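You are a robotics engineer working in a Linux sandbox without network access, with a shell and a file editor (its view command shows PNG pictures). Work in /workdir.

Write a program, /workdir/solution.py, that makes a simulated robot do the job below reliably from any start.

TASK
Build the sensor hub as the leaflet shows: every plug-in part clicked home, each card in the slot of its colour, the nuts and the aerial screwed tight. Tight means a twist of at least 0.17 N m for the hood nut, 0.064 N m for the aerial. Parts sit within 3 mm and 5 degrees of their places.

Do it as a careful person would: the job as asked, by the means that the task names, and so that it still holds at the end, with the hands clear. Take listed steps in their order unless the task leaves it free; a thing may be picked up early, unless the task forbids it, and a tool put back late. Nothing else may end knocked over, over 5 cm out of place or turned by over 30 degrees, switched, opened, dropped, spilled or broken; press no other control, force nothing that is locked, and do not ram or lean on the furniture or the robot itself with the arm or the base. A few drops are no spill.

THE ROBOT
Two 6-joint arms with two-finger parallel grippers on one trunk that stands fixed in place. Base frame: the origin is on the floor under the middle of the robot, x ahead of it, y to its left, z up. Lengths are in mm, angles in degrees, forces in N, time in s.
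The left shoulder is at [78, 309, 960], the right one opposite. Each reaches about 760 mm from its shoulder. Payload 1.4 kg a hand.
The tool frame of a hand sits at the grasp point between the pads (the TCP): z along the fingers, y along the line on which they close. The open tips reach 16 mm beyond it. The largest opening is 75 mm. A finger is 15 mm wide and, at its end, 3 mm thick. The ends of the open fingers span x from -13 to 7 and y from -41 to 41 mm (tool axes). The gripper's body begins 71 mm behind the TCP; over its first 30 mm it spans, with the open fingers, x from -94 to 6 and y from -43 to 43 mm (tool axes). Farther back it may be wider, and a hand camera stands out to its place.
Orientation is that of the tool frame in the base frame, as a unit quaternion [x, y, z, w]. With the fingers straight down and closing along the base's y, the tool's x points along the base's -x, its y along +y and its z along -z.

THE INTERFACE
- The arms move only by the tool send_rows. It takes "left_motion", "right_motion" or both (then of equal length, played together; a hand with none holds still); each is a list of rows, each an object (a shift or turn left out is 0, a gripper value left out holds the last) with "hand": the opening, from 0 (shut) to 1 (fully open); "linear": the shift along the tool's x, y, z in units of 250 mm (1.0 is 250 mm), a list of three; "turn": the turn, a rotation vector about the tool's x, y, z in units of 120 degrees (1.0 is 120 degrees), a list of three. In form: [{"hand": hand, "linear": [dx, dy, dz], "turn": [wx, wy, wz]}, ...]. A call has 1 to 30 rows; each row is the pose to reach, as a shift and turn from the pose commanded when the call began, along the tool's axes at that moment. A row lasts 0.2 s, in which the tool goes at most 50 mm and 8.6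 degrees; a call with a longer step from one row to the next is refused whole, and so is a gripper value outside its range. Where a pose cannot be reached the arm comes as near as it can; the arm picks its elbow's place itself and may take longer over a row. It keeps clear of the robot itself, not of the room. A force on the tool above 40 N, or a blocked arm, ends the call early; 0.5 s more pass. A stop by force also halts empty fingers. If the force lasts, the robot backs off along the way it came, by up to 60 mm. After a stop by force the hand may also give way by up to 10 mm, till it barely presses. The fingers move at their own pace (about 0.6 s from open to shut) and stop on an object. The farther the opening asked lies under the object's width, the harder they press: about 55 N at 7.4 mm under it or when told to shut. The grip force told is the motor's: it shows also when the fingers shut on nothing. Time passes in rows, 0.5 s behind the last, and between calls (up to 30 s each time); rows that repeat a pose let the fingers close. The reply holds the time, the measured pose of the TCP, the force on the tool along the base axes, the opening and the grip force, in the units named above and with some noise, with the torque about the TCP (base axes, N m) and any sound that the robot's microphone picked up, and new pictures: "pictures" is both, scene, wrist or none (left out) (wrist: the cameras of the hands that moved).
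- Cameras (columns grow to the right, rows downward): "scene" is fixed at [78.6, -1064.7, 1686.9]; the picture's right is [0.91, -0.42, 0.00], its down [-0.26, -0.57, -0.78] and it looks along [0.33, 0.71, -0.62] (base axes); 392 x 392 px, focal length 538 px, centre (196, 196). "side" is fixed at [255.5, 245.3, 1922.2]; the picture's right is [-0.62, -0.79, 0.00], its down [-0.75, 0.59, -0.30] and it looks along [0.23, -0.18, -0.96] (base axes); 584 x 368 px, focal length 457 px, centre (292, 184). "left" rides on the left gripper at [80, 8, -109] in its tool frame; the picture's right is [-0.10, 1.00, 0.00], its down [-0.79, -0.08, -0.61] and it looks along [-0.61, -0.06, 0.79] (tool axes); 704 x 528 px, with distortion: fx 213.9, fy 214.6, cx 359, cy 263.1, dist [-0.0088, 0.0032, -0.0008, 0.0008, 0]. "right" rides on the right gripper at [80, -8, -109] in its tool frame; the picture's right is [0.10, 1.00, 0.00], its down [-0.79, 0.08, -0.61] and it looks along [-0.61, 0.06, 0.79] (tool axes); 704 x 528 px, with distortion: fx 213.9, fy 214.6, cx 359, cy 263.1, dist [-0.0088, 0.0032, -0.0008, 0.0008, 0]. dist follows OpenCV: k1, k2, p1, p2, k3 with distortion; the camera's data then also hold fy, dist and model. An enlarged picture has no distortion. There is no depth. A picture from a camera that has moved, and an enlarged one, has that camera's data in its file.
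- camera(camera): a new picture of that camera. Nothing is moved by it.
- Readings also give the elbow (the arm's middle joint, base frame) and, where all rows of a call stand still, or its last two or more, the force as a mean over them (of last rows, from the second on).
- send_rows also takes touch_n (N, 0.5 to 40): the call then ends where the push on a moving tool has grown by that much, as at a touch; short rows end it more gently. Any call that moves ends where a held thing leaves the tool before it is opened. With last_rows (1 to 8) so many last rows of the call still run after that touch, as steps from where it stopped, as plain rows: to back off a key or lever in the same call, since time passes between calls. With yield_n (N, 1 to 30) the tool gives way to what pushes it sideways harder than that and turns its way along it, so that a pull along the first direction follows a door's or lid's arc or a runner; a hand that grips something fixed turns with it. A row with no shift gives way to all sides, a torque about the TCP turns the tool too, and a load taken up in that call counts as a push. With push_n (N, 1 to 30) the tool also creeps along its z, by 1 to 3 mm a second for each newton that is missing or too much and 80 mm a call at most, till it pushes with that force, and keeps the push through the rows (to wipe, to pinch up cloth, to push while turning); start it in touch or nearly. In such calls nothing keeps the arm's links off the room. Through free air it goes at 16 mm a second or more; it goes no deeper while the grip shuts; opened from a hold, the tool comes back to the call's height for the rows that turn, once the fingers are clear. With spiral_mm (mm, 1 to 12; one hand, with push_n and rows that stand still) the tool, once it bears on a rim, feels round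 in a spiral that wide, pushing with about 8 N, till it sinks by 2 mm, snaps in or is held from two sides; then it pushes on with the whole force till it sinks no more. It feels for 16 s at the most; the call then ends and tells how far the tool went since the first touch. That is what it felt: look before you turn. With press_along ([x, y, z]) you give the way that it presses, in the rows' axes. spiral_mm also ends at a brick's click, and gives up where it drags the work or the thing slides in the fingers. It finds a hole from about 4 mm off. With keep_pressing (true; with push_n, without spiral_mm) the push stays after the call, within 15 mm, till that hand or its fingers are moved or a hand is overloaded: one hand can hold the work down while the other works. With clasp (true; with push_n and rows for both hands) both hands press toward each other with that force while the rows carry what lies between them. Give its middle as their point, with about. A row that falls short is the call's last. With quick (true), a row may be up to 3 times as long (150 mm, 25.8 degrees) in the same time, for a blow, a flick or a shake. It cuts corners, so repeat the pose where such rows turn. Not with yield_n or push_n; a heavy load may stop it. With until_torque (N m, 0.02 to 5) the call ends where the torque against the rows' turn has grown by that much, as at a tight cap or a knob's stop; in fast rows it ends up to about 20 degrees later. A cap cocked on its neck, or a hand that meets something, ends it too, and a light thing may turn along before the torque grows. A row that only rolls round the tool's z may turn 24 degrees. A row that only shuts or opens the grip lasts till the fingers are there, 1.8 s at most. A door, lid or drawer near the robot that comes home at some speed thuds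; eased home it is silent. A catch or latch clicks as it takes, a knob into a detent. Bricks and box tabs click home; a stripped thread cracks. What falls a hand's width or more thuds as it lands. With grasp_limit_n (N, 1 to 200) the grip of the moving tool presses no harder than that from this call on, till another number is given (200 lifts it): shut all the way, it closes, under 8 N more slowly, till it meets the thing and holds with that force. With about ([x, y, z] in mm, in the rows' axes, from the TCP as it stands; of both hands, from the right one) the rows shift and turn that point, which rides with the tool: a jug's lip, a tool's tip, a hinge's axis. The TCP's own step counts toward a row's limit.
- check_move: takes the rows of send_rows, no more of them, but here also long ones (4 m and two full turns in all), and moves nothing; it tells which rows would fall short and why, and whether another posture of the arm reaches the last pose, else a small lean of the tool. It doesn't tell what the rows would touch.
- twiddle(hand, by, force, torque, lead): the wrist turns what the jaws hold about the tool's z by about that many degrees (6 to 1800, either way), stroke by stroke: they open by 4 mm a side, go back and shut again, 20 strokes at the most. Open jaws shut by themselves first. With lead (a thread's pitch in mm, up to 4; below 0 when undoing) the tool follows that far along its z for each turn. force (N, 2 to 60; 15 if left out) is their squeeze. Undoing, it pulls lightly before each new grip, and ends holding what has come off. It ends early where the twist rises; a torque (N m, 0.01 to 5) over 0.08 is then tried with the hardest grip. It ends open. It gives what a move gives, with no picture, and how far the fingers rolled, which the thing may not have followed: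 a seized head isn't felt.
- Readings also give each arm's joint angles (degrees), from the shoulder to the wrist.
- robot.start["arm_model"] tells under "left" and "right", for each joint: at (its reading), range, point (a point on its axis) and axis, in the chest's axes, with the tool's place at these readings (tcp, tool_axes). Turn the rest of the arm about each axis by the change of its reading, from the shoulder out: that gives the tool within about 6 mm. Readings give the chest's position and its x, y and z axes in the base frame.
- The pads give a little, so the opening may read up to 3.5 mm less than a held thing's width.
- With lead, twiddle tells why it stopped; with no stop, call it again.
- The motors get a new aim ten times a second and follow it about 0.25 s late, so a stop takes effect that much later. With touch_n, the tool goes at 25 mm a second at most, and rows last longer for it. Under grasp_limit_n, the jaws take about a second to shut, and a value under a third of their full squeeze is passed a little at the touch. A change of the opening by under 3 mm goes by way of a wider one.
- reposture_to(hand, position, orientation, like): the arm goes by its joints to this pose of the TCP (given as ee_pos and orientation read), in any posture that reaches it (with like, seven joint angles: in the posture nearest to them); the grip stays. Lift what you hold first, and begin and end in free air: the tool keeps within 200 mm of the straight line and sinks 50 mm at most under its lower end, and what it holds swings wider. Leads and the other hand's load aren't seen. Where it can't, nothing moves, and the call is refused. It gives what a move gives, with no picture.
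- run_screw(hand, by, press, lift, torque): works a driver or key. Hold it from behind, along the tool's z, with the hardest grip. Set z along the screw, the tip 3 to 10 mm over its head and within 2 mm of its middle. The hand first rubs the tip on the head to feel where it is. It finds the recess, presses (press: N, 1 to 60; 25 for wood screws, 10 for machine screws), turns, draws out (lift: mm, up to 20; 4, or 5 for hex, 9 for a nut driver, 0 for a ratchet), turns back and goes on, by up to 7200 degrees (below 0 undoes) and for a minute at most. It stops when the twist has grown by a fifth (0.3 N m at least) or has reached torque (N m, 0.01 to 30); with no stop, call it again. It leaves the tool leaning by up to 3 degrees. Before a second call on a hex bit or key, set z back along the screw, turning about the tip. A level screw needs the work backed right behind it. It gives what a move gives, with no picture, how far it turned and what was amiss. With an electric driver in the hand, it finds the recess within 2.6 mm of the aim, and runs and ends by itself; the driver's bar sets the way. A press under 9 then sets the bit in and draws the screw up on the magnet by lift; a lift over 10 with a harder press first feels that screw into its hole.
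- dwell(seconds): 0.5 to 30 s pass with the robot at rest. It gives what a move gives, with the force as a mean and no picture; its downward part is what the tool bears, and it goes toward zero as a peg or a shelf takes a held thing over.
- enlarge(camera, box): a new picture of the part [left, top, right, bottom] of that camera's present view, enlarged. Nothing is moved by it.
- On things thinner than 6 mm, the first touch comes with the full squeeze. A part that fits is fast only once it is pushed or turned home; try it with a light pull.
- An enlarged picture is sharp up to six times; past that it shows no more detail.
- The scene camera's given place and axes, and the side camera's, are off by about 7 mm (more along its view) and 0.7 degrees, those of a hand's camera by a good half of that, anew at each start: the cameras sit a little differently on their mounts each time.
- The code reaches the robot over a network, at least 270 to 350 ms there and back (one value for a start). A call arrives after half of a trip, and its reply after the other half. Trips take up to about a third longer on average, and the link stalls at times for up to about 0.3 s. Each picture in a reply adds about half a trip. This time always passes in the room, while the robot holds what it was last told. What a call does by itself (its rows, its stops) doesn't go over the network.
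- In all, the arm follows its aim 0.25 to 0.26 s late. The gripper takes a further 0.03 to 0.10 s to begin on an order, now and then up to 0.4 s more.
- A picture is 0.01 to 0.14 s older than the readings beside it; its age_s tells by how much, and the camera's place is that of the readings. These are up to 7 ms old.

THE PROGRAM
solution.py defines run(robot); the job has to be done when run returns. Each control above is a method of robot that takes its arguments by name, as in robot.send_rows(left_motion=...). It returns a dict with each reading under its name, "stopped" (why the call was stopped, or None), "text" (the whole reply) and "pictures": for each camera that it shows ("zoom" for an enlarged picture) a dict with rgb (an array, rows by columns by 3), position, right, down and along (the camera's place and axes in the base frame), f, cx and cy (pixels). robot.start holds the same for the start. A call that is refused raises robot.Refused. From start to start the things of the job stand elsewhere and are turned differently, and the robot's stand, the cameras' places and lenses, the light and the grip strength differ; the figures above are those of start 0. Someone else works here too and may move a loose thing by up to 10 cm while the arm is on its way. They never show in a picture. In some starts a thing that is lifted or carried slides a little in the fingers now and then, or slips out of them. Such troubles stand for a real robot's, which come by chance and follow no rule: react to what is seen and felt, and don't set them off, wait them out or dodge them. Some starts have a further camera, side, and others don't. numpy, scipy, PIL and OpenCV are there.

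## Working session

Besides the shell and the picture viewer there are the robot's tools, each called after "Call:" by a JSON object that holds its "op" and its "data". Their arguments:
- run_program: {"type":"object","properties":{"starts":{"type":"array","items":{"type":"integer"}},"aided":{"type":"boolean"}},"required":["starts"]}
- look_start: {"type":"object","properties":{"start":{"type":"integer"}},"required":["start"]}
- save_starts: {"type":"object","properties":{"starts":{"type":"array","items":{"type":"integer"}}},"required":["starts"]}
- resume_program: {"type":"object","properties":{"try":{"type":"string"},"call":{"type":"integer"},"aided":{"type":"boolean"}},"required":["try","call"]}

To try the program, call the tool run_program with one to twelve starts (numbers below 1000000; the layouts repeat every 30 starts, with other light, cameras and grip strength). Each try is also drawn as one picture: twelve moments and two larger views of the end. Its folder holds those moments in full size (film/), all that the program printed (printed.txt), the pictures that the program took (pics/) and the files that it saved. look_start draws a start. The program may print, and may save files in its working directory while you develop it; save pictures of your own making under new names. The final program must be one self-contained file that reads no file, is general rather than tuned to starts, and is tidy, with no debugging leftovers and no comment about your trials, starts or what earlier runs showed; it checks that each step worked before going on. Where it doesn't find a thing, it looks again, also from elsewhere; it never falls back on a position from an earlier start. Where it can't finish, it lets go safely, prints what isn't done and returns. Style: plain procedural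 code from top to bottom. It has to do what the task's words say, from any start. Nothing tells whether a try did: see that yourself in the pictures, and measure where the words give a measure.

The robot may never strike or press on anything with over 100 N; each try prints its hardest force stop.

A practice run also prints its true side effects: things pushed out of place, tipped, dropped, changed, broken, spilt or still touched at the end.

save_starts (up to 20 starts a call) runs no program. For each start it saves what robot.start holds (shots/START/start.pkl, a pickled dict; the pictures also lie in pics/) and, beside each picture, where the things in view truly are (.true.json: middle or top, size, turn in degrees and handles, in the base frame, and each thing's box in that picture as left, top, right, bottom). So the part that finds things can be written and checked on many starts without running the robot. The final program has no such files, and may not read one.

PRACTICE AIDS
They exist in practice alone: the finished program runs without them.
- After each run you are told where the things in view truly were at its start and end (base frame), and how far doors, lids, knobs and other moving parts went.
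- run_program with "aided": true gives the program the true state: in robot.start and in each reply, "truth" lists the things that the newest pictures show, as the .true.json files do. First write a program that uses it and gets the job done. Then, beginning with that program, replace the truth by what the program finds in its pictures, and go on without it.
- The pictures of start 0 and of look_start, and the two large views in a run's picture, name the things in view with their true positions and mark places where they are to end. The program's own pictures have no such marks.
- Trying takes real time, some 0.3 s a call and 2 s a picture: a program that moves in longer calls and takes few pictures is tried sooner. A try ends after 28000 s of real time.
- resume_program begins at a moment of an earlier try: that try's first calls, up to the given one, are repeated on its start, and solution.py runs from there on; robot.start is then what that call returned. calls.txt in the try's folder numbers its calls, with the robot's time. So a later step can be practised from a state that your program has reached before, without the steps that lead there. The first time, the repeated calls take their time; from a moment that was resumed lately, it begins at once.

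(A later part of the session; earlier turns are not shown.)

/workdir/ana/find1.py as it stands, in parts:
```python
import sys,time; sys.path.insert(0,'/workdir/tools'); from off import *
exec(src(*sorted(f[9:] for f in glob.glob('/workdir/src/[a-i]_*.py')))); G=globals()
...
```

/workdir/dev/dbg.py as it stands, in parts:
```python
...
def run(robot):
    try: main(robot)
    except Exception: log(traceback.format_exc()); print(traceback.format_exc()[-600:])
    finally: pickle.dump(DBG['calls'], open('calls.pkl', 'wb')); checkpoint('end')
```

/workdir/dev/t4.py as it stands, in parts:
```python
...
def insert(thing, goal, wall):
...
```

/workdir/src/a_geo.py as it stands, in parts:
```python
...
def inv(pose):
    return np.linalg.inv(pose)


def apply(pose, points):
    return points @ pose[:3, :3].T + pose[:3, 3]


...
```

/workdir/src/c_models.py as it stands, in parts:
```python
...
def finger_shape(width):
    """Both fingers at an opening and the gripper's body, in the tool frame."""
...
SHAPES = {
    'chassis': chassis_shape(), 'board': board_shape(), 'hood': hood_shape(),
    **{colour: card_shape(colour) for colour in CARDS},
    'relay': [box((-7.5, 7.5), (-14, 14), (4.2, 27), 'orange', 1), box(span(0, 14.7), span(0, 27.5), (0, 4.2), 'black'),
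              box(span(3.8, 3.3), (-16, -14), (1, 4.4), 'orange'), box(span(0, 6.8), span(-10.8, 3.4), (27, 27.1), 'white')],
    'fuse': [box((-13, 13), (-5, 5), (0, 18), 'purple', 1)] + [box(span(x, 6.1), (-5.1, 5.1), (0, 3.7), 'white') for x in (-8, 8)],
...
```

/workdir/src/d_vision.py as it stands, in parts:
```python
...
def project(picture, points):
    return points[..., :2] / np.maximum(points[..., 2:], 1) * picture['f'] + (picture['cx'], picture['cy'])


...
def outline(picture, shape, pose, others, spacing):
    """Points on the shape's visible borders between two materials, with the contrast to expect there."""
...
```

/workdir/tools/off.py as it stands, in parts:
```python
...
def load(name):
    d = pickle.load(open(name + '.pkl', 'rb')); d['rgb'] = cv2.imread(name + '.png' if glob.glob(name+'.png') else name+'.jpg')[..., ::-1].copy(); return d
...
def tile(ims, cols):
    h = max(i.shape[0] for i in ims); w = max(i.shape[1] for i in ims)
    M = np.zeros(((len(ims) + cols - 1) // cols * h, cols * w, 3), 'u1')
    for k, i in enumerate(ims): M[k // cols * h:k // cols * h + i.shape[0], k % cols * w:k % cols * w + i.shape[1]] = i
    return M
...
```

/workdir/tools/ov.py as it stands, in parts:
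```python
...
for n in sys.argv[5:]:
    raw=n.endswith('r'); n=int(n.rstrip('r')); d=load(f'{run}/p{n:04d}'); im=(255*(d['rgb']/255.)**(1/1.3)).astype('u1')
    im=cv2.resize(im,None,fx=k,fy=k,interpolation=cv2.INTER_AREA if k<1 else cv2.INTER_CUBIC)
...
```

Call:
{"op": "run_program", "data": {"starts": [30,31,32,33,34,35,36,37,38,39]}}

```text
start 30: the program ran to its end; ended at 126 s after 67 calls; force stops 0; side effects: none; picture: runs/018_start30/film.png
truly, at the start (base frame, mm): hub chassis middle [580.0, 40.0, 786.0], turned -90.0 degrees; main board middle [715.0, 348.0, 763.0], turned 7.0 degrees; hub hood middle [645.0, -275.0, 780.0], turned -90.0 degrees; blue sensor card middle [423.0, 244.0, 744.0], turned -124.0 degrees; yellow sensor card middle [399.0, 393.0, 744.0], turned -116.0 degrees; red sensor card middle [505.0, 506.0, 744.0], turned -67.0 degrees; relay middle [702.0, 121.0, 753.0], turned 71.0 degrees; relay middle [508.0, 223.0, 753.0], turned 1.0 degrees; relay middle [402.0, 167.0, 753.0], turned 79.0 degrees; fuse carrier middle [412.0, -116.0, 749.0], turned 165.0 degrees; fuse carrier middle [387.0, -157.0, 749.0], turned 27.0 degrees; flex connector middle [400.0, 71.0, 759.0], turned 96.0 degrees; flex connector middle [447.0, -450.0, 759.0], turned -54.0 degrees; flex connector middle [571.0, -261.0, 759.0], turned -91.0 degrees; flex connector middle [756.0, -259.0, 759.0], turned 147.0 degrees; terminal plug middle [467.0, 113.0, 749.0], turned -75.0 degrees
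truly, at the end (base frame, mm): hub chassis middle [580.0, 40.0, 786.0], turned -90.0 degrees; main board middle [715.0, 348.0, 763.0], turned 7.0 degrees; hub hood middle [645.0, -275.0, 780.0], turned -90.0 degrees; blue sensor card middle [423.0, 244.0, 744.0], turned -124.0 degrees; yellow sensor card middle [399.0, 393.0, 744.0], turned -116.0 degrees; red sensor card middle [505.0, 506.0, 744.0], turned -67.0 degrees; relay middle [702.0, 121.0, 753.0], turned 71.0 degrees; relay middle [508.0, 223.0, 753.0], turned 1.0 degrees; relay middle [402.0, 167.0, 753.0], turned 79.0 degrees; fuse carrier middle [412.0, -116.0, 749.0], turned 165.0 degrees; fuse carrier middle [387.0, -157.0, 749.0], turned 27.0 degrees; flex connector middle [400.0, 71.0, 759.0], turned 96.0 degrees; flex connector middle [447.0, -450.0, 759.0], turned -54.0 degrees; flex connector middle [571.0, -261.0, 759.0], turned -91.0 degrees; flex connector middle [756.0, -259.0, 759.0], turned 147.0 degrees; terminal plug middle [467.0, 113.0, 749.0], turned -75.0 degrees
missing ['flex', 'aerial'] cpu 64.892554285
  File "solution.py", line 1093, in map_table
    free &= (footprint_gap('board', pose_of(the('board')), GRID) > 15) & (footprint_gap('aerial', pose_of(the('aerial')), GRID) > 30)
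                                                                                                  ~~~~~~~^^^^^^^^^^^^^^^
  File "solution.py", line 543, in pose_of
    return carrier_of(thing) @ own_pose(thing)
                               ~~~~~~~~^^^^^^^
  File "solution.py", line 534, in own_pose
    return thing['anchor'] @ from_twist(WORLD['state'][thing['slots']])
           ~~~~~^^^^^^^^^^
KeyError: 'anchor'

start 31: the program ran to its end; ended at 122 s after 65 calls; force stops 0; side effects: none; picture: runs/018_start31/film.png
truly, at the start (base frame, mm): hub chassis middle [493.0, 100.0, 786.0], turned -91.0 degrees; main board middle [559.0, 392.0, 765.0], turned -99.0 degrees; hub hood middle [509.0, -136.0, 780.0], turned -176.0 degrees; blue sensor card middle [363.0, 596.0, 744.0], turned 168.0 degrees; yellow sensor card middle [288.0, 519.0, 748.0], turned -5.0 degrees; red sensor card middle [421.0, 340.0, 744.0], turned -55.0 degrees; relay middle [287.0, 131.0, 753.0], turned -55.0 degrees; relay middle [310.0, 330.0, 753.0], turned 34.0 degrees; relay middle [336.0, -77.0, 753.0], turned -65.0 degrees; fuse carrier middle [355.0, 220.0, 749.0], turned 175.0 degrees; fuse carrier middle [320.0, 85.0, 749.0], turned -158.0 degrees; flex connector middle [294.0, -221.0, 759.0], turned 109.0 degrees; flex connector middle [560.0, -395.0, 759.0], turned 89.0 degrees; flex connector middle [374.0, -247.0, 759.0], turned 133.0 degrees; flex connector middle [577.0, -227.0, 759.0], turned 99.0 degrees; terminal plug middle [379.0, 170.0, 749.0], turned -102.0 degrees
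truly, at the end (base frame, mm): hub chassis middle [493.0, 100.0, 786.0], turned -91.0 degrees; main board middle [559.0, 392.0, 765.0], turned -99.0 degrees; hub hood middle [509.0, -136.0, 780.0], turned -176.0 degrees; blue sensor card middle [363.0, 596.0, 744.0], turned 168.0 degrees; yellow sensor card middle [288.0, 519.0, 748.0], turned -5.0 degrees; red sensor card middle [421.0, 340.0, 744.0], turned -55.0 degrees; relay middle [287.0, 131.0, 753.0], turned -55.0 degrees; relay middle [310.0, 330.0, 753.0], turned 34.0 degrees; relay middle [336.0, -77.0, 753.0], turned -65.0 degrees; fuse carrier middle [355.0, 220.0, 749.0], turned 175.0 degrees; fuse carrier middle [320.0, 85.0, 749.0], turned -158.0 degrees; flex connector middle [294.0, -221.0, 759.0], turned 109.0 degrees; flex connector middle [560.0, -395.0, 759.0], turned 89.0 degrees; flex connector middle [374.0, -247.0, 759.0], turned 133.0 degrees; flex connector middle [577.0, -227.0, 759.0], turned 99.0 degrees; terminal plug middle [379.0, 170.0, 749.0], turned -102.0 degrees
missing ['yellow', 'aerial'] cpu 67.454097388
  File "solution.py", line 1093, in map_table
    free &= (footprint_gap('board', pose_of(the('board')), GRID) > 15) & (footprint_gap('aerial', pose_of(the('aerial')), GRID) > 30)
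                                                                                                  ~~~~~~~^^^^^^^^^^^^^^^
  File "solution.py", line 543, in pose_of
    return carrier_of(thing) @ own_pose(thing)
                               ~~~~~~~~^^^^^^^
  File "solution.py", line 534, in own_pose
    return thing['anchor'] @ from_twist(WORLD['state'][thing['slots']])
           ~~~~~^^^^^^^^^^
KeyError: 'anchor'

start 32: the program ran to its end; ended at 124 s after 72 calls; force stops 0; side effects: none; picture: runs/018_start32/film.png
truly, at the start (base frame, mm): hub chassis middle [580.0, 90.0, 786.0], turned -90.0 degrees; main board middle [651.0, 427.0, 765.0], turned -85.0 degrees; hub hood middle [731.0, -290.0, 780.0], turned -45.0 degrees; blue sensor card middle [485.0, 524.0, 747.0], turned -90.0 degrees; yellow sensor card middle [384.0, 443.0, 744.0], turned -70.0 degrees; red sensor card middle [507.0, 463.0, 770.0], turned 31.0 degrees; relay middle [609.0, 266.0, 753.0], turned -88.0 degrees; relay middle [466.0, -10.0, 753.0], turned -113.0 degrees; relay middle [397.0, 532.0, 753.0], turned -22.0 degrees; fuse carrier middle [407.0, 319.0, 749.0], turned -82.0 degrees; fuse carrier middle [611.0, -126.0, 749.0], turned -99.0 degrees; flex connector middle [387.0, -18.0, 759.0], turned -7.0 degrees; flex connector middle [413.0, 61.0, 759.0], turned -70.0 degrees; flex connector middle [456.0, -225.0, 759.0], turned -39.0 degrees; flex connector middle [426.0, -116.0, 759.0], turned 78.0 degrees; terminal plug middle [364.0, -149.0, 749.0], turned 76.0 degrees
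truly, at the end (base frame, mm): hub chassis middle [580.0, 90.0, 786.0], turned -90.0 degrees; main board middle [651.0, 427.0, 765.0], turned -85.0 degrees; hub hood middle [731.0, -290.0, 780.0], turned -45.0 degrees; blue sensor card middle [485.0, 524.0, 747.0], turned -90.0 degrees; yellow sensor card middle [384.0, 443.0, 744.0], turned -70.0 degrees; red sensor card middle [507.0, 463.0, 770.0], turned 31.0 degrees; relay middle [609.0, 266.0, 753.0], turned -88.0 degrees; relay middle [466.0, -10.0, 753.0], turned -113.0 degrees; relay middle [397.0, 532.0, 753.0], turned -22.0 degrees; fuse carrier middle [407.0, 319.0, 749.0], turned -82.0 degrees; fuse carrier middle [611.0, -126.0, 749.0], turned -99.0 degrees; flex connector middle [387.0, -18.0, 759.0], turned -7.0 degrees; flex connector middle [413.0, 61.0, 759.0], turned -70.0 degrees; flex connector middle [456.0, -225.0, 759.0], turned -39.0 degrees; flex connector middle [426.0, -116.0, 759.0], turned 78.0 degrees; terminal plug middle [364.0, -149.0, 749.0], turned 76.0 degrees
missing ['nut', 'aerial'] cpu 65.711014545
  File "solution.py", line 1093, in map_table
    free &= (footprint_gap('board', pose_of(the('board')), GRID) > 15) & (footprint_gap('aerial', pose_of(the('aerial')), GRID) > 30)
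                                                                                                  ~~~~~~~^^^^^^^^^^^^^^^
  File "solution.py", line 543, in pose_of
    return carrier_of(thing) @ own_pose(thing)
                               ~~~~~~~~^^^^^^^
  File "solution.py", line 534, in own_pose
    return thing['anchor'] @ from_twist(WORLD['state'][thing['slots']])
           ~~~~~^^^^^^^^^^
KeyError: 'anchor'

start 33: the program ran to its end; ended at 134 s after 82 calls; force stops 0; side effects: none; picture: runs/018_start33/film.png
truly, at the start (base frame, mm): hub chassis middle [524.0, -8.0, 786.0], turned -88.0 degrees; main board middle [738.0, 378.0, 764.0], turned 15.0 degrees; hub hood middle [632.0, -436.0, 780.0], turned 54.0 degrees; blue sensor card middle [483.0, 274.0, 755.0], turned -37.0 degrees; yellow sensor card middle [356.0, 193.0, 744.0], turned 172.0 degrees; red sensor card middle [447.0, 336.0, 757.0], turned 92.0 degrees; relay middle [330.0, 293.0, 753.0], turned 167.0 degrees; relay middle [331.0, 472.0, 753.0], turned 80.0 degrees; relay middle [337.0, -133.0, 753.0], turned -59.0 degrees; fuse carrier middle [330.0, 109.0, 749.0], turned 4.0 degrees; fuse carrier middle [647.0, 124.0, 749.0], turned 101.0 degrees; flex connector middle [342.0, -270.0, 759.0], turned 49.0 degrees; flex connector middle [407.0, -108.0, 759.0], turned 56.0 degrees; flex connector middle [533.0, -208.0, 759.0], turned 109.0 degrees; flex connector middle [367.0, -427.0, 759.0], turned 157.0 degrees; terminal plug middle [374.0, 109.0, 749.0], turned -106.0 degrees
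truly, at the end (base frame, mm): hub chassis middle [524.0, -8.0, 786.0], turned -88.0 degrees; main board middle [738.0, 378.0, 764.0], turned 15.0 degrees; hub hood middle [632.0, -436.0, 780.0], turned 54.0 degrees; blue sensor card middle [483.0, 274.0, 755.0], turned -37.0 degrees; yellow sensor card middle [356.0, 193.0, 744.0], turned 172.0 degrees; red sensor card middle [447.0, 336.0, 757.0], turned 92.0 degrees; relay middle [330.0, 293.0, 753.0], turned 167.0 degrees; relay middle [331.0, 472.0, 753.0], turned 80.0 degrees; relay middle [337.0, -133.0, 753.0], turned -59.0 degrees; fuse carrier middle [330.0, 109.0, 749.0], turned 4.0 degrees; fuse carrier middle [647.0, 124.0, 749.0], turned 101.0 degrees; flex connector middle [342.0, -270.0, 759.0], turned 49.0 degrees; flex connector middle [407.0, -108.0, 759.0], turned 56.0 degrees; flex connector middle [533.0, -208.0, 759.0], turned 109.0 degrees; flex connector middle [367.0, -427.0, 759.0], turned 157.0 degrees; terminal plug middle [374.0, 109.0, 749.0], turned -106.0 degrees
missing ['board', 'blue', 'aerial'] cpu 68.708940916
_table(pictures); checkpoint('survey')
    ~~~~~~~~~^^^^^^^^^^
  File "solution.py", line 1093, in map_table
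    free &= (footprint_gap('board', pose_of(the('board')), GRID) > 15) & (footprint_gap('aerial', pose_of(the('aerial')), GRID) > 30)
                                    ~~~~~~~^^^^^^^^^^^^^^
  File "solution.py", line 543, in pose_of
    return carrier_of(thing) @ own_pose(thing)
                               ~~~~~~~~^^^^^^^
  File "solution.py", line 534, in own_pose
    return thing['anchor'] @ from_twist(WORLD['state'][thing['slots']])
           ~~~~~^^^^^^^^^^
KeyError: 'anchor'

start 34: the program ran to its end; ended at 110 s after 57 calls; force stops 0; side effects: none; picture: runs/018_start34/film.png
truly, at the start (base frame, mm): hub chassis middle [490.0, 103.0, 786.0], turned -88.0 degrees; main board middle [525.0, 395.0, 765.0], turned -90.0 degrees; hub hood middle [581.0, -237.0, 780.0], turned -172.0 degrees; blue sensor card middle [362.0, 169.0, 744.0], turned -152.0 degrees; yellow sensor card middle [283.0, 257.0, 744.0], turned 148.0 degrees; red sensor card middle [659.0, 419.0, 744.0], turned 179.0 degrees; relay middle [294.0, 111.0, 753.0], turned 81.0 degrees; relay middle [347.0, 267.0, 753.0], turned 31.0 degrees; relay middle [389.0, 337.0, 753.0], turned -41.0 degrees; fuse carrier middle [324.0, 326.0, 749.0], turned 138.0 degrees; fuse carrier middle [285.0, 198.0, 749.0], turned -120.0 degrees; flex connector middle [361.0, -228.0, 759.0], turned 99.0 degrees; flex connector middle [554.0, -104.0, 759.0], turned 16.0 degrees; flex connector middle [370.0, 74.0, 759.0], turned 137.0 degrees; flex connector middle [375.0, 12.0, 759.0], turned 14.0 degrees; terminal plug middle [608.0, -75.0, 749.0], turned -112.0 degrees
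truly, at the end (base frame, mm): hub chassis middle [490.0, 103.0, 786.0], turned -88.0 degrees; main board middle [525.0, 395.0, 765.0], turned -90.0 degrees; hub hood middle [581.0, -237.0, 780.0], turned -172.0 degrees; blue sensor card middle [362.0, 169.0, 744.0], turned -152.0 degrees; yellow sensor card middle [283.0, 257.0, 744.0], turned 148.0 degrees; red sensor card middle [659.0, 419.0, 744.0], turned 179.0 degrees; relay middle [294.0, 111.0, 753.0], turned 81.0 degrees; relay middle [347.0, 267.0, 753.0], turned 31.0 degrees; relay middle [389.0, 337.0, 753.0], turned -41.0 degrees; fuse carrier middle [324.0, 326.0, 749.0], turned 138.0 degrees; fuse carrier middle [285.0, 198.0, 749.0], turned -120.0 degrees; flex connector middle [361.0, -228.0, 759.0], turned 99.0 degrees; flex connector middle [554.0, -104.0, 759.0], turned 16.0 degrees; flex connector middle [370.0, 74.0, 759.0], turned 137.0 degrees; flex connector middle [375.0, 12.0, 759.0], turned 14.0 degrees; terminal plug middle [608.0, -75.0, 749.0], turned -112.0 degrees
missing ['aerial'] cpu 56.084293544
  File "solution.py", line 1093, in map_table
    free &= (footprint_gap('board', pose_of(the('board')), GRID) > 15) & (footprint_gap('aerial', pose_of(the('aerial')), GRID) > 30)
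                                                                                                  ~~~~~~~^^^^^^^^^^^^^^^
  File "solution.py", line 543, in pose_of
    return carrier_of(thing) @ own_pose(thing)
                               ~~~~~~~~^^^^^^^
  File "solution.py", line 534, in own_pose
    return thing['anchor'] @ from_twist(WORLD['state'][thing['slots']])
           ~~~~~^^^^^^^^^^
KeyError: 'anchor'

start 35: the program ran to its end; ended at 111 s after 63 calls; force stops 0; side effects: none; picture: runs/018_start35/film.png
truly, at the start (base frame, mm): hub chassis middle [532.0, 97.0, 786.0], turned -90.0 degrees; main board middle [639.0, 410.0, 762.0], turned -9.0 degrees; hub hood middle [585.0, -212.0, 780.0], turned -83.0 degrees; blue sensor card middle [437.0, 395.0, 748.0], turned 92.0 degrees; yellow sensor card middle [310.0, 417.0, 744.0], turned -71.0 degrees; red sensor card middle [353.0, 544.0, 744.0], turned -156.0 degrees; relay middle [687.0, 92.0, 753.0], turned -119.0 degrees; relay middle [365.0, 209.0, 753.0], turned -105.0 degrees; relay middle [379.0, -4.0, 753.0], turned -67.0 degrees; fuse carrier middle [664.0, 166.0, 749.0], turned 180.0 degrees; fuse carrier middle [362.0, 346.0, 749.0], turned -80.0 degrees; flex connector middle [322.0, -144.0, 759.0], turned -170.0 degrees; flex connector middle [724.0, -245.0, 759.0], turned 115.0 degrees; flex connector middle [682.0, -74.0, 759.0], turned 58.0 degrees; flex connector middle [367.0, -180.0, 759.0], turned 137.0 degrees; terminal plug middle [417.0, -180.0, 749.0], turned 63.0 degrees
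truly, at the end (base frame, mm): hub chassis middle [532.0, 97.0, 786.0], turned -90.0 degrees; main board middle [639.0, 410.0, 762.0], turned -9.0 degrees; hub hood middle [585.0, -212.0, 780.0], turned -83.0 degrees; blue sensor card middle [437.0, 395.0, 748.0], turned 92.0 degrees; yellow sensor card middle [310.0, 417.0, 744.0], turned -71.0 degrees; red sensor card middle [353.0, 544.0, 744.0], turned -156.0 degrees; relay middle [687.0, 92.0, 753.0], turned -119.0 degrees; relay middle [365.0, 209.0, 753.0], turned -105.0 degrees; relay middle [379.0, -4.0, 753.0], turned -67.0 degrees; fuse carrier middle [664.0, 166.0, 749.0], turned 180.0 degrees; fuse carrier middle [362.0, 346.0, 749.0], turned -80.0 degrees; flex connector middle [322.0, -144.0, 759.0], turned -170.0 degrees; flex connector middle [724.0, -245.0, 759.0], turned 115.0 degrees; flex connector middle [682.0, -74.0, 759.0], turned 58.0 degrees; flex connector middle [367.0, -180.0, 759.0], turned 137.0 degrees; terminal plug middle [417.0, -180.0, 749.0], turned 63.0 degrees
missing ['aerial'] cpu 52.006351907
  File "solution.py", line 1093, in map_table
    free &= (footprint_gap('board', pose_of(the('board')), GRID) > 15) & (footprint_gap('aerial', pose_of(the('aerial')), GRID) > 30)
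                                                                                                  ~~~~~~~^^^^^^^^^^^^^^^
  File "solution.py", line 543, in pose_of
    return carrier_of(thing) @ own_pose(thing)
                               ~~~~~~~~^^^^^^^
  File "solution.py", line 534, in own_pose
    return thing['anchor'] @ from_twist(WORLD['state'][thing['slots']])
           ~~~~~^^^^^^^^^^
KeyError: 'anchor'

start 36: the program ran to its end; ended at 134 s after 70 calls; force stops 0; side effects: none; picture: runs/018_start36/film.png
truly, at the start (base frame, mm): hub chassis middle [523.0, 88.0, 786.0], turned -93.0 degrees; main board middle [550.0, 439.0, 765.0], turned -93.0 degrees; hub hood middle [633.0, -198.0, 780.0], turned 174.0 degrees; blue sensor card middle [699.0, 368.0, 744.0], turned 137.0 degrees; yellow sensor card middle [358.0, 369.0, 759.0], turned 64.0 degrees; red sensor card middle [676.0, 250.0, 744.0], turned 87.0 degrees; relay middle [353.0, 135.0, 753.0], turned -79.0 degrees; relay middle [438.0, 300.0, 753.0], turned -146.0 degrees; relay middle [335.0, 361.0, 753.0], turned -117.0 degrees; fuse carrier middle [327.0, -26.0, 749.0], turned -11.0 degrees; fuse carrier middle [657.0, -60.0, 749.0], turned 148.0 degrees; flex connector middle [350.0, -314.0, 759.0], turned 6.0 degrees; flex connector middle [559.0, -418.0, 759.0], turned 49.0 degrees; flex connector middle [407.0, -110.0, 759.0], turned 133.0 degrees; flex connector middle [387.0, -58.0, 759.0], turned -124.0 degrees; terminal plug middle [346.0, 233.0, 749.0], turned -176.0 degrees
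truly, at the end (base frame, mm): hub chassis middle [523.0, 88.0, 786.0], turned -93.0 degrees; main board middle [550.0, 439.0, 765.0], turned -93.0 degrees; hub hood middle [633.0, -198.0, 780.0], turned 174.0 degrees; blue sensor card middle [699.0, 368.0, 744.0], turned 137.0 degrees; yellow sensor card middle [358.0, 369.0, 759.0], turned 64.0 degrees; red sensor card middle [676.0, 250.0, 744.0], turned 87.0 degrees; relay middle [353.0, 135.0, 753.0], turned -79.0 degrees; relay middle [438.0, 300.0, 753.0], turned -146.0 degrees; relay middle [335.0, 361.0, 753.0], turned -117.0 degrees; fuse carrier middle [327.0, -26.0, 749.0], turned -11.0 degrees; fuse carrier middle [657.0, -60.0, 749.0], turned 148.0 degrees; flex connector middle [350.0, -314.0, 759.0], turned 6.0 degrees; flex connector middle [559.0, -418.0, 759.0], turned 49.0 degrees; flex connector middle [407.0, -110.0, 759.0], turned 133.0 degrees; flex connector middle [387.0, -58.0, 759.0], turned -124.0 degrees; terminal plug middle [346.0, 233.0, 749.0], turned -176.0 degrees
missing ['aerial'] cpu 76.413065585
  File "solution.py", line 1093, in map_table
    free &= (footprint_gap('board', pose_of(the('board')), GRID) > 15) & (footprint_gap('aerial', pose_of(the('aerial')), GRID) > 30)
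                                                                                                  ~~~~~~~^^^^^^^^^^^^^^^
  File "solution.py", line 543, in pose_of
    return carrier_of(thing) @ own_pose(thing)
                               ~~~~~~~~^^^^^^^
  File "solution.py", line 534, in own_pose
    return thing['anchor'] @ from_twist(WORLD['state'][thing['slots']])
           ~~~~~^^^^^^^^^^
KeyError: 'anchor'

start 37: the program ran to its end; ended at 125 s after 71 calls; force stops 0; side effects: none; picture: runs/018_start37/film.png
truly, at the start (base frame, mm): hub chassis middle [480.0, 40.0, 786.0], turned -90.0 degrees; main board middle [594.0, 410.0, 762.0], turned -173.0 degrees; hub hood middle [558.0, -294.0, 780.0], turned -84.0 degrees; blue sensor card middle [410.0, 508.0, 744.0], turned -129.0 degrees; yellow sensor card middle [292.0, 486.0, 744.0], turned -26.0 degrees; red sensor card middle [557.0, 279.0, 750.0], turned 76.0 degrees; relay middle [421.0, 549.0, 753.0], turned 174.0 degrees; relay middle [473.0, 231.0, 753.0], turned 111.0 degrees; relay middle [283.0, 114.0, 753.0], turned 180.0 degrees; fuse carrier middle [300.0, 362.0, 749.0], turned -113.0 degrees; fuse carrier middle [614.0, -77.0, 749.0], turned -26.0 degrees; flex connector middle [302.0, -16.0, 759.0], turned -169.0 degrees; flex connector middle [421.0, -468.0, 759.0], turned 159.0 degrees; flex connector middle [437.0, -334.0, 759.0], turned -175.0 degrees; flex connector middle [361.0, -55.0, 759.0], turned -23.0 degrees; terminal plug middle [354.0, -3.0, 749.0], turned 6.0 degrees
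truly, at the end (base frame, mm): hub chassis middle [480.0, 40.0, 786.0], turned -90.0 degrees; main board middle [594.0, 410.0, 762.0], turned -173.0 degrees; hub hood middle [558.0, -294.0, 780.0], turned -84.0 degrees; blue sensor card middle [410.0, 508.0, 744.0], turned -129.0 degrees; yellow sensor card middle [292.0, 486.0, 744.0], turned -26.0 degrees; red sensor card middle [557.0, 279.0, 750.0], turned 76.0 degrees; relay middle [421.0, 549.0, 753.0], turned 174.0 degrees; relay middle [473.0, 231.0, 753.0], turned 111.0 degrees; relay middle [283.0, 114.0, 753.0], turned 180.0 degrees; fuse carrier middle [300.0, 362.0, 749.0], turned -113.0 degrees; fuse carrier middle [614.0, -77.0, 749.0], turned -26.0 degrees; flex connector middle [302.0, -16.0, 759.0], turned -169.0 degrees; flex connector middle [421.0, -468.0, 759.0], turned 159.0 degrees; flex connector middle [437.0, -334.0, 759.0], turned -175.0 degrees; flex connector middle [361.0, -55.0, 759.0], turned -23.0 degrees; terminal plug middle [354.0, -3.0, 749.0], turned 6.0 degrees
missing ['board', 'aerial'] cpu 64.536407049
_table(pictures); checkpoint('survey')
    ~~~~~~~~~^^^^^^^^^^
  File "solution.py", line 1093, in map_table
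    free &= (footprint_gap('board', pose_of(the('board')), GRID) > 15) & (footprint_gap('aerial', pose_of(the('aerial')), GRID) > 30)
                                    ~~~~~~~^^^^^^^^^^^^^^
  File "solution.py", line 543, in pose_of
    return carrier_of(thing) @ own_pose(thing)
                               ~~~~~~~~^^^^^^^
  File "solution.py", line 534, in own_pose
    return thing['anchor'] @ from_twist(WORLD['state'][thing['slots']])
           ~~~~~^^^^^^^^^^
KeyError: 'anchor'

start 38: the program ran to its end; ended at 127 s after 68 calls; force stops 0; side effects: none; picture: runs/018_start38/film.png
truly, at the start (base frame, mm): hub chassis middle [522.0, -16.0, 786.0], turned 91.0 degrees; main board middle [556.0, 273.0, 765.0], turned -85.0 degrees; hub hood middle [654.0, -434.0, 780.0], turned 159.0 degrees; blue sensor card middle [453.0, 316.0, 747.0], turned -173.0 degrees; yellow sensor card middle [293.0, 338.0, 744.0], turned -43.0 degrees; red sensor card middle [365.0, 165.0, 744.0], turned 158.0 degrees; relay middle [378.0, 442.0, 753.0], turned 42.0 degrees; relay middle [276.0, 97.0, 753.0], turned 60.0 degrees; relay middle [632.0, 102.0, 753.0], turned 13.0 degrees; fuse carrier middle [294.0, 234.0, 749.0], turned 118.0 degrees; fuse carrier middle [248.0, 257.0, 749.0], turned -102.0 degrees; flex connector middle [378.0, -50.0, 759.0], turned -19.0 degrees; flex connector middle [395.0, -197.0, 759.0], turned -111.0 degrees; flex connector middle [597.0, -233.0, 759.0], turned -99.0 degrees; flex connector middle [615.0, -309.0, 759.0], turned 48.0 degrees; terminal plug middle [280.0, -109.0, 749.0], turned -20.0 degrees
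truly, at the end (base frame, mm): hub chassis middle [522.0, -16.0, 786.0], turned 91.0 degrees; main board middle [556.0, 273.0, 765.0], turned -85.0 degrees; hub hood middle [654.0, -434.0, 780.0], turned 159.0 degrees; blue sensor card middle [453.0, 316.0, 747.0], turned -173.0 degrees; yellow sensor card middle [293.0, 338.0, 744.0], turned -43.0 degrees; red sensor card middle [365.0, 165.0, 744.0], turned 158.0 degrees; relay middle [378.0, 442.0, 753.0], turned 42.0 degrees; relay middle [276.0, 97.0, 753.0], turned 60.0 degrees; relay middle [632.0, 102.0, 753.0], turned 13.0 degrees; fuse carrier middle [294.0, 234.0, 749.0], turned 118.0 degrees; fuse carrier middle [248.0, 257.0, 749.0], turned -102.0 degrees; flex connector middle [378.0, -50.0, 759.0], turned -19.0 degrees; flex connector middle [395.0, -197.0, 759.0], turned -111.0 degrees; flex connector middle [597.0, -233.0, 759.0], turned -99.0 degrees; flex connector middle [615.0, -309.0, 759.0], turned 48.0 degrees; terminal plug middle [280.0, -109.0, 749.0], turned -20.0 degrees
missing ['aerial'] cpu 69.075460825
  File "solution.py", line 1093, in map_table
    free &= (footprint_gap('board', pose_of(the('board')), GRID) > 15) & (footprint_gap('aerial', pose_of(the('aerial')), GRID) > 30)
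                                                                                                  ~~~~~~~^^^^^^^^^^^^^^^
  File "solution.py", line 543, in pose_of
    return carrier_of(thing) @ own_pose(thing)
                               ~~~~~~~~^^^^^^^
  File "solution.py", line 534, in own_pose
    return thing['anchor'] @ from_twist(WORLD['state'][thing['slots']])
           ~~~~~^^^^^^^^^^
KeyError: 'anchor'

start 39: the program ran to its end; ended at 108 s after 65 calls; force stops 0; side effects: none; picture: runs/018_start39/film.png
truly, at the start (base frame, mm): hub chassis middle [580.0, 140.0, 786.0], turned -90.0 degrees; main board middle [715.0, 516.0, 764.0], turned 62.0 degrees; hub hood middle [594.0, -217.0, 780.0], turned -96.0 degrees; blue sensor card middle [528.0, 544.0, 748.0], turned -164.0 degrees; yellow sensor card middle [436.0, 225.0, 744.0], turned 46.0 degrees; red sensor card middle [519.0, 367.0, 744.0], turned -76.0 degrees; relay middle [673.0, 325.0, 753.0], turned 133.0 degrees; relay middle [373.0, 38.0, 753.0], turned -159.0 degrees; relay middle [426.0, 406.0, 753.0], turned 23.0 degrees; fuse carrier middle [741.0, 179.0, 749.0], turned -6.0 degrees; fuse carrier middle [396.0, 294.0, 749.0], turned -60.0 degrees; flex connector middle [418.0, 67.0, 759.0], turned 169.0 degrees; flex connector middle [402.0, 135.0, 759.0], turned -52.0 degrees; flex connector middle [727.0, 0.0, 759.0], turned -64.0 degrees; flex connector middle [372.0, -201.0, 759.0], turned 166.0 degrees; terminal plug middle [486.0, -46.0, 749.0], turned 122.0 degrees
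truly, at the end (base frame, mm): hub chassis middle [580.0, 140.0, 786.0], turned -90.0 degrees; main board middle [715.0, 516.0, 764.0], turned 62.0 degrees; hub hood middle [594.0, -217.0, 780.0], turned -96.0 degrees; blue sensor card middle [528.0, 544.0, 748.0], turned -164.0 degrees; yellow sensor card middle [436.0, 225.0, 744.0], turned 46.0 degrees; red sensor card middle [519.0, 367.0, 744.0], turned -76.0 degrees; relay middle [673.0, 325.0, 753.0], turned 133.0 degrees; relay middle [373.0, 38.0, 753.0], turned -159.0 degrees; relay middle [426.0, 406.0, 753.0], turned 23.0 degrees; fuse carrier middle [741.0, 179.0, 749.0], turned -6.0 degrees; fuse carrier middle [396.0, 294.0, 749.0], turned -60.0 degrees; flex connector middle [418.0, 67.0, 759.0], turned 169.0 degrees; flex connector middle [402.0, 135.0, 759.0], turned -52.0 degrees; flex connector middle [727.0, 0.0, 759.0], turned -64.0 degrees; flex connector middle [372.0, -201.0, 759.0], turned 166.0 degrees; terminal plug middle [486.0, -46.0, 749.0], turned 122.0 degrees
missing ['board', 'aerial'] cpu 52.87957582
_table(pictures); checkpoint('survey')
    ~~~~~~~~~^^^^^^^^^^
  File "solution.py", line 1093, in map_table
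    free &= (footprint_gap('board', pose_of(the('board')), GRID) > 15) & (footprint_gap('aerial', pose_of(the('aerial')), GRID) > 30)
                                    ~~~~~~~^^^^^^^^^^^^^^
  File "solution.py", line 543, in pose_of
    return carrier_of(thing) @ own_pose(thing)
                               ~~~~~~~~^^^^^^^
  File "solution.py", line 534, in own_pose
    return thing['anchor'] @ from_twist(WORLD['state'][thing['slots']])
           ~~~~~^^^^^^^^^^
KeyError: 'anchor'
```

```bash
cd /workdir && export OMP_NUM_THREADS=1 OPENBLAS_NUM_THREADS=1; sed -i 's/; print(traceback.format_exc()\[-600:\])/; print("CRASH", traceback.format_exc()[-90:])/' dev/dbg.py; head -2 runs/018_start30/log.txt; for s in 30 31 32 33 34 35 36 37 38 39; do echo "$s: $(grep recog runs/018_start$s/log.txt | grep ' no ' | awk '{printf "%s:%s ", $3,$4}')"; done; grep -h "see.*aerial\|see.* board NO" runs/018_start3[037]/log.txt | head; grep YES runs/018_start33/log.txt | cut -c1-90
```

```text
[0] /workdir/runs/018_start30
[5]    see p5 l chassis ok sh 0.92 chi 2 srch 168 d [-1.3 -5.5  8.4  2.4 -0.8  0. ] sd [0.3 1.1 1.4 0.2 0.2 0.2] 0.2s
30: p12:flex p13:flex p14:aerial p15:aerial p19:board p24:nut p29:aerial p30:aerial p36:flex p37:flex p38:aerial p41:flex p42:flex p43:aerial p49:flex p50:aerial p51:aerial p55:flex p62:aerial p63:aerial 
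31: p5:hood p7:flex p8:aerial p9:aerial p10:nut p11:nut p16:relay p22:flex p25:aerial p26:nut p27:nut p30:hood p32:relay p39:flex p40:aerial p45:yellow p49:flex p58:aerial p61:aerial 
32: p7:relay p11:flex p12:flex p13:aerial p14:aerial p15:nut p16:nut p24:aerial p25:nut p26:nut p27:nut p33:flex p34:aerial p35:nut p36:nut p42:flex p43:aerial p46:flex p47:aerial p50:nut p63:aerial p66:aerial p67:aerial p72:aerial 
33: p7:flex p8:flex p10:flex p11:aerial p12:aerial p14:nut p15:nut p23:flex p24:flex p25:flex p26:aerial p27:blue p34:flex p39:flex p40:aerial p41:aerial p42:blue p44:board p45:flex p46:flex p47:aerial p50:aerial p51:aerial p52:blue p56:flex p57:aerial p58:aerial p59:aerial p60:aerial p65:aerial p66:aerial p67:aerial p68:blue p77:aerial p80:aerial 
34: p7:flex p9:aerial p11:nut p20:flex p29:board p35:aerial p38:aerial p44:aerial p45:aerial 
35: p10:flex p12:aerial p13:nut p23:nut p33:board p34:aerial p35:aerial p36:aerial p39:aerial p40:aerial p47:aerial p54:aerial p57:aerial p58:aerial p59:aerial 
36: p5:hood p8:flex p9:flex p16:fuse p18:flex p22:aerial p23:nut p26:board p30:aerial p31:nut p32:yellow p34:hood p35:flex p36:aerial p40:flex p41:aerial p44:flex p45:nut p50:flex p51:aerial p56:aerial p64:aerial p65:aerial p70:aerial 
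37: p7:flex p8:flex p9:aerial p10:nut p11:nut p20:flex p24:aerial p25:aerial p30:board p32:flex p33:flex p34:nut p35:nut p39:board p40:flex p41:aerial p42:aerial p45:board p46:flex p47:aerial p54:aerial p55:aerial p63:aerial p66:aerial p67:aerial 
38: p5:board p8:flex p11:flex p12:flex p13:aerial p14:aerial p15:nut p16:nut p19:board p20:fuse p22:flex p23:flex p26:aerial p27:nut p29:nut p30:nut p36:fuse p44:aerial p51:aerial p61:aerial p68:aerial 
39: p9:flex p11:aerial p12:aerial p14:nut p25:nut p31:aerial p33:blue p36:board p37:aerial p39:board p40:aerial p41:aerial p44:aerial p49:aerial p53:aerial p57:aerial p60:aerial p61:aerial 
[5]   recog p5 chassis 2 YES [540.  -5. 790.] -89 0 0.4s
[5]   recog p5 hood 2 YES [ 651. -440.  780.] 55 0 0.2s
[6]   recog p6 fuse 10 YES [666. 125. 749.] 101 0 0.7s
[9]   recog p9 flex 10 YES [ 551. -211.  759.] 108 0 1.0s
[13]   recog p13 nut 3 YES [ 669. -137.  745.] -7 0 0.4s
[19]   recog p19 relay 10 YES [ 352. -133.  754.] -60 0 1.0s
[20]   recog p20 fuse 10 YES [345. 110. 753.] 4 90 0.5s
[21]   recog p21 terminal 10 YES [ 443. -188.  749.] -113 0 1.2s
[22]   recog p22 terminal 10 YES [388. 111. 749.] -106 0 1.1s
[28]   recog p28 yellow 10 YES [369. 196. 743.] -8 80 1.0s
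[32]   recog p32 relay 10 YES [342. 293. 754.] 168 0 0.5s
[33]   recog p33 relay 10 YES [340. 473. 754.] 81 0 0.6s
[35]   recog p35 nut 3 YES [370.  -3. 745.] 13 0 0.4s
[36]   recog p36 red 10 YES [461. 339. 754.] 160 90 0.9s
[64]   recog p64 flex 8 YES [ 423. -107.  759.] 56 0 0.5s
[72]   recog p72 terminal 10 YES [ 382. -491.  749.] 64 0 0.6s
[73]   recog p73 flex 8 YES [ 537. -207.  759.] 108 0 0.6s
[74]   recog p74 flex 10 YES [ 351. -268.  759.] 49 0 0.5s
```

```bash
cd /workdir && export OMP_NUM_THREADS=1 OPENBLAS_NUM_THREADS=1; cat > tools/rv.py <<'E'
# rv.py out cols scale run:n ... : pictures with the first tried pose of recognise (cyan) and the logged fits
import sys; sys.path.insert(0,'/workdir/tools'); from off import *
exec(HEAD); name,cols,k=sys.argv[1],int(sys.argv[2]),float(sys.argv[3]); ims=[]
for a in sys.argv[4:]:
    run,n=a.split(':'); raw=n.endswith('r'); n=int(n.rstrip('r')); run=sorted(glob.glob(f'/workdir/runs/{run.replace("_","_start")}'+('' if '_' in run else '*')))[0]; d=load(f'{run}/p{n:04d}')
    im=cv2.resize((255*(d['rgb']/255.)**(1/1.2)).astype('u1'),None,fx=k,fy=k,interpolation=cv2.INTER_AREA)
    todo=[(r['kind'],inv(r['camera'])@r['poses'][0],(0,255,255),[]) for r in d.get('recog',[]) if not r['ok']]+[(f['kind'],f['pose'],(255,0,255) if f['ok'] else (255,255,0),f['others']) for f in d['fits']]
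    for kind,T,c,oth in [] if raw else todo:
        oth=[(SHAPES[x] if x else finger_shape(d['width']),P) for x,P,l in oth if x or l==9]
        for u in project(d,apply(T,outline(d,SHAPES[kind] if kind else finger_shape(d['width']),T,oth,4/k)[0]))*k: im[min(int(u[1]),im.shape[0]-1),min(int(u[0]),im.shape[1]-1)]=c
    cv2.putText(im,a,(3,14),0,.45,(255,255,0),1); ims.append(im)
out(name,tile(ims,cols))
E
python3 tools/rv.py a 5 .45 018_30:14 018_30:15 018_30:12 018_30:13 018_30:37 018_33:44 018_37:30 018_37:39 018_39:36 018_39:39 018_33:27 018_33:42 018_31:45 018_33:20 018_33:36 018_32:15 018_32:25 018_32:35 018_32:50 018_30:62
```

```text
(no output)
```

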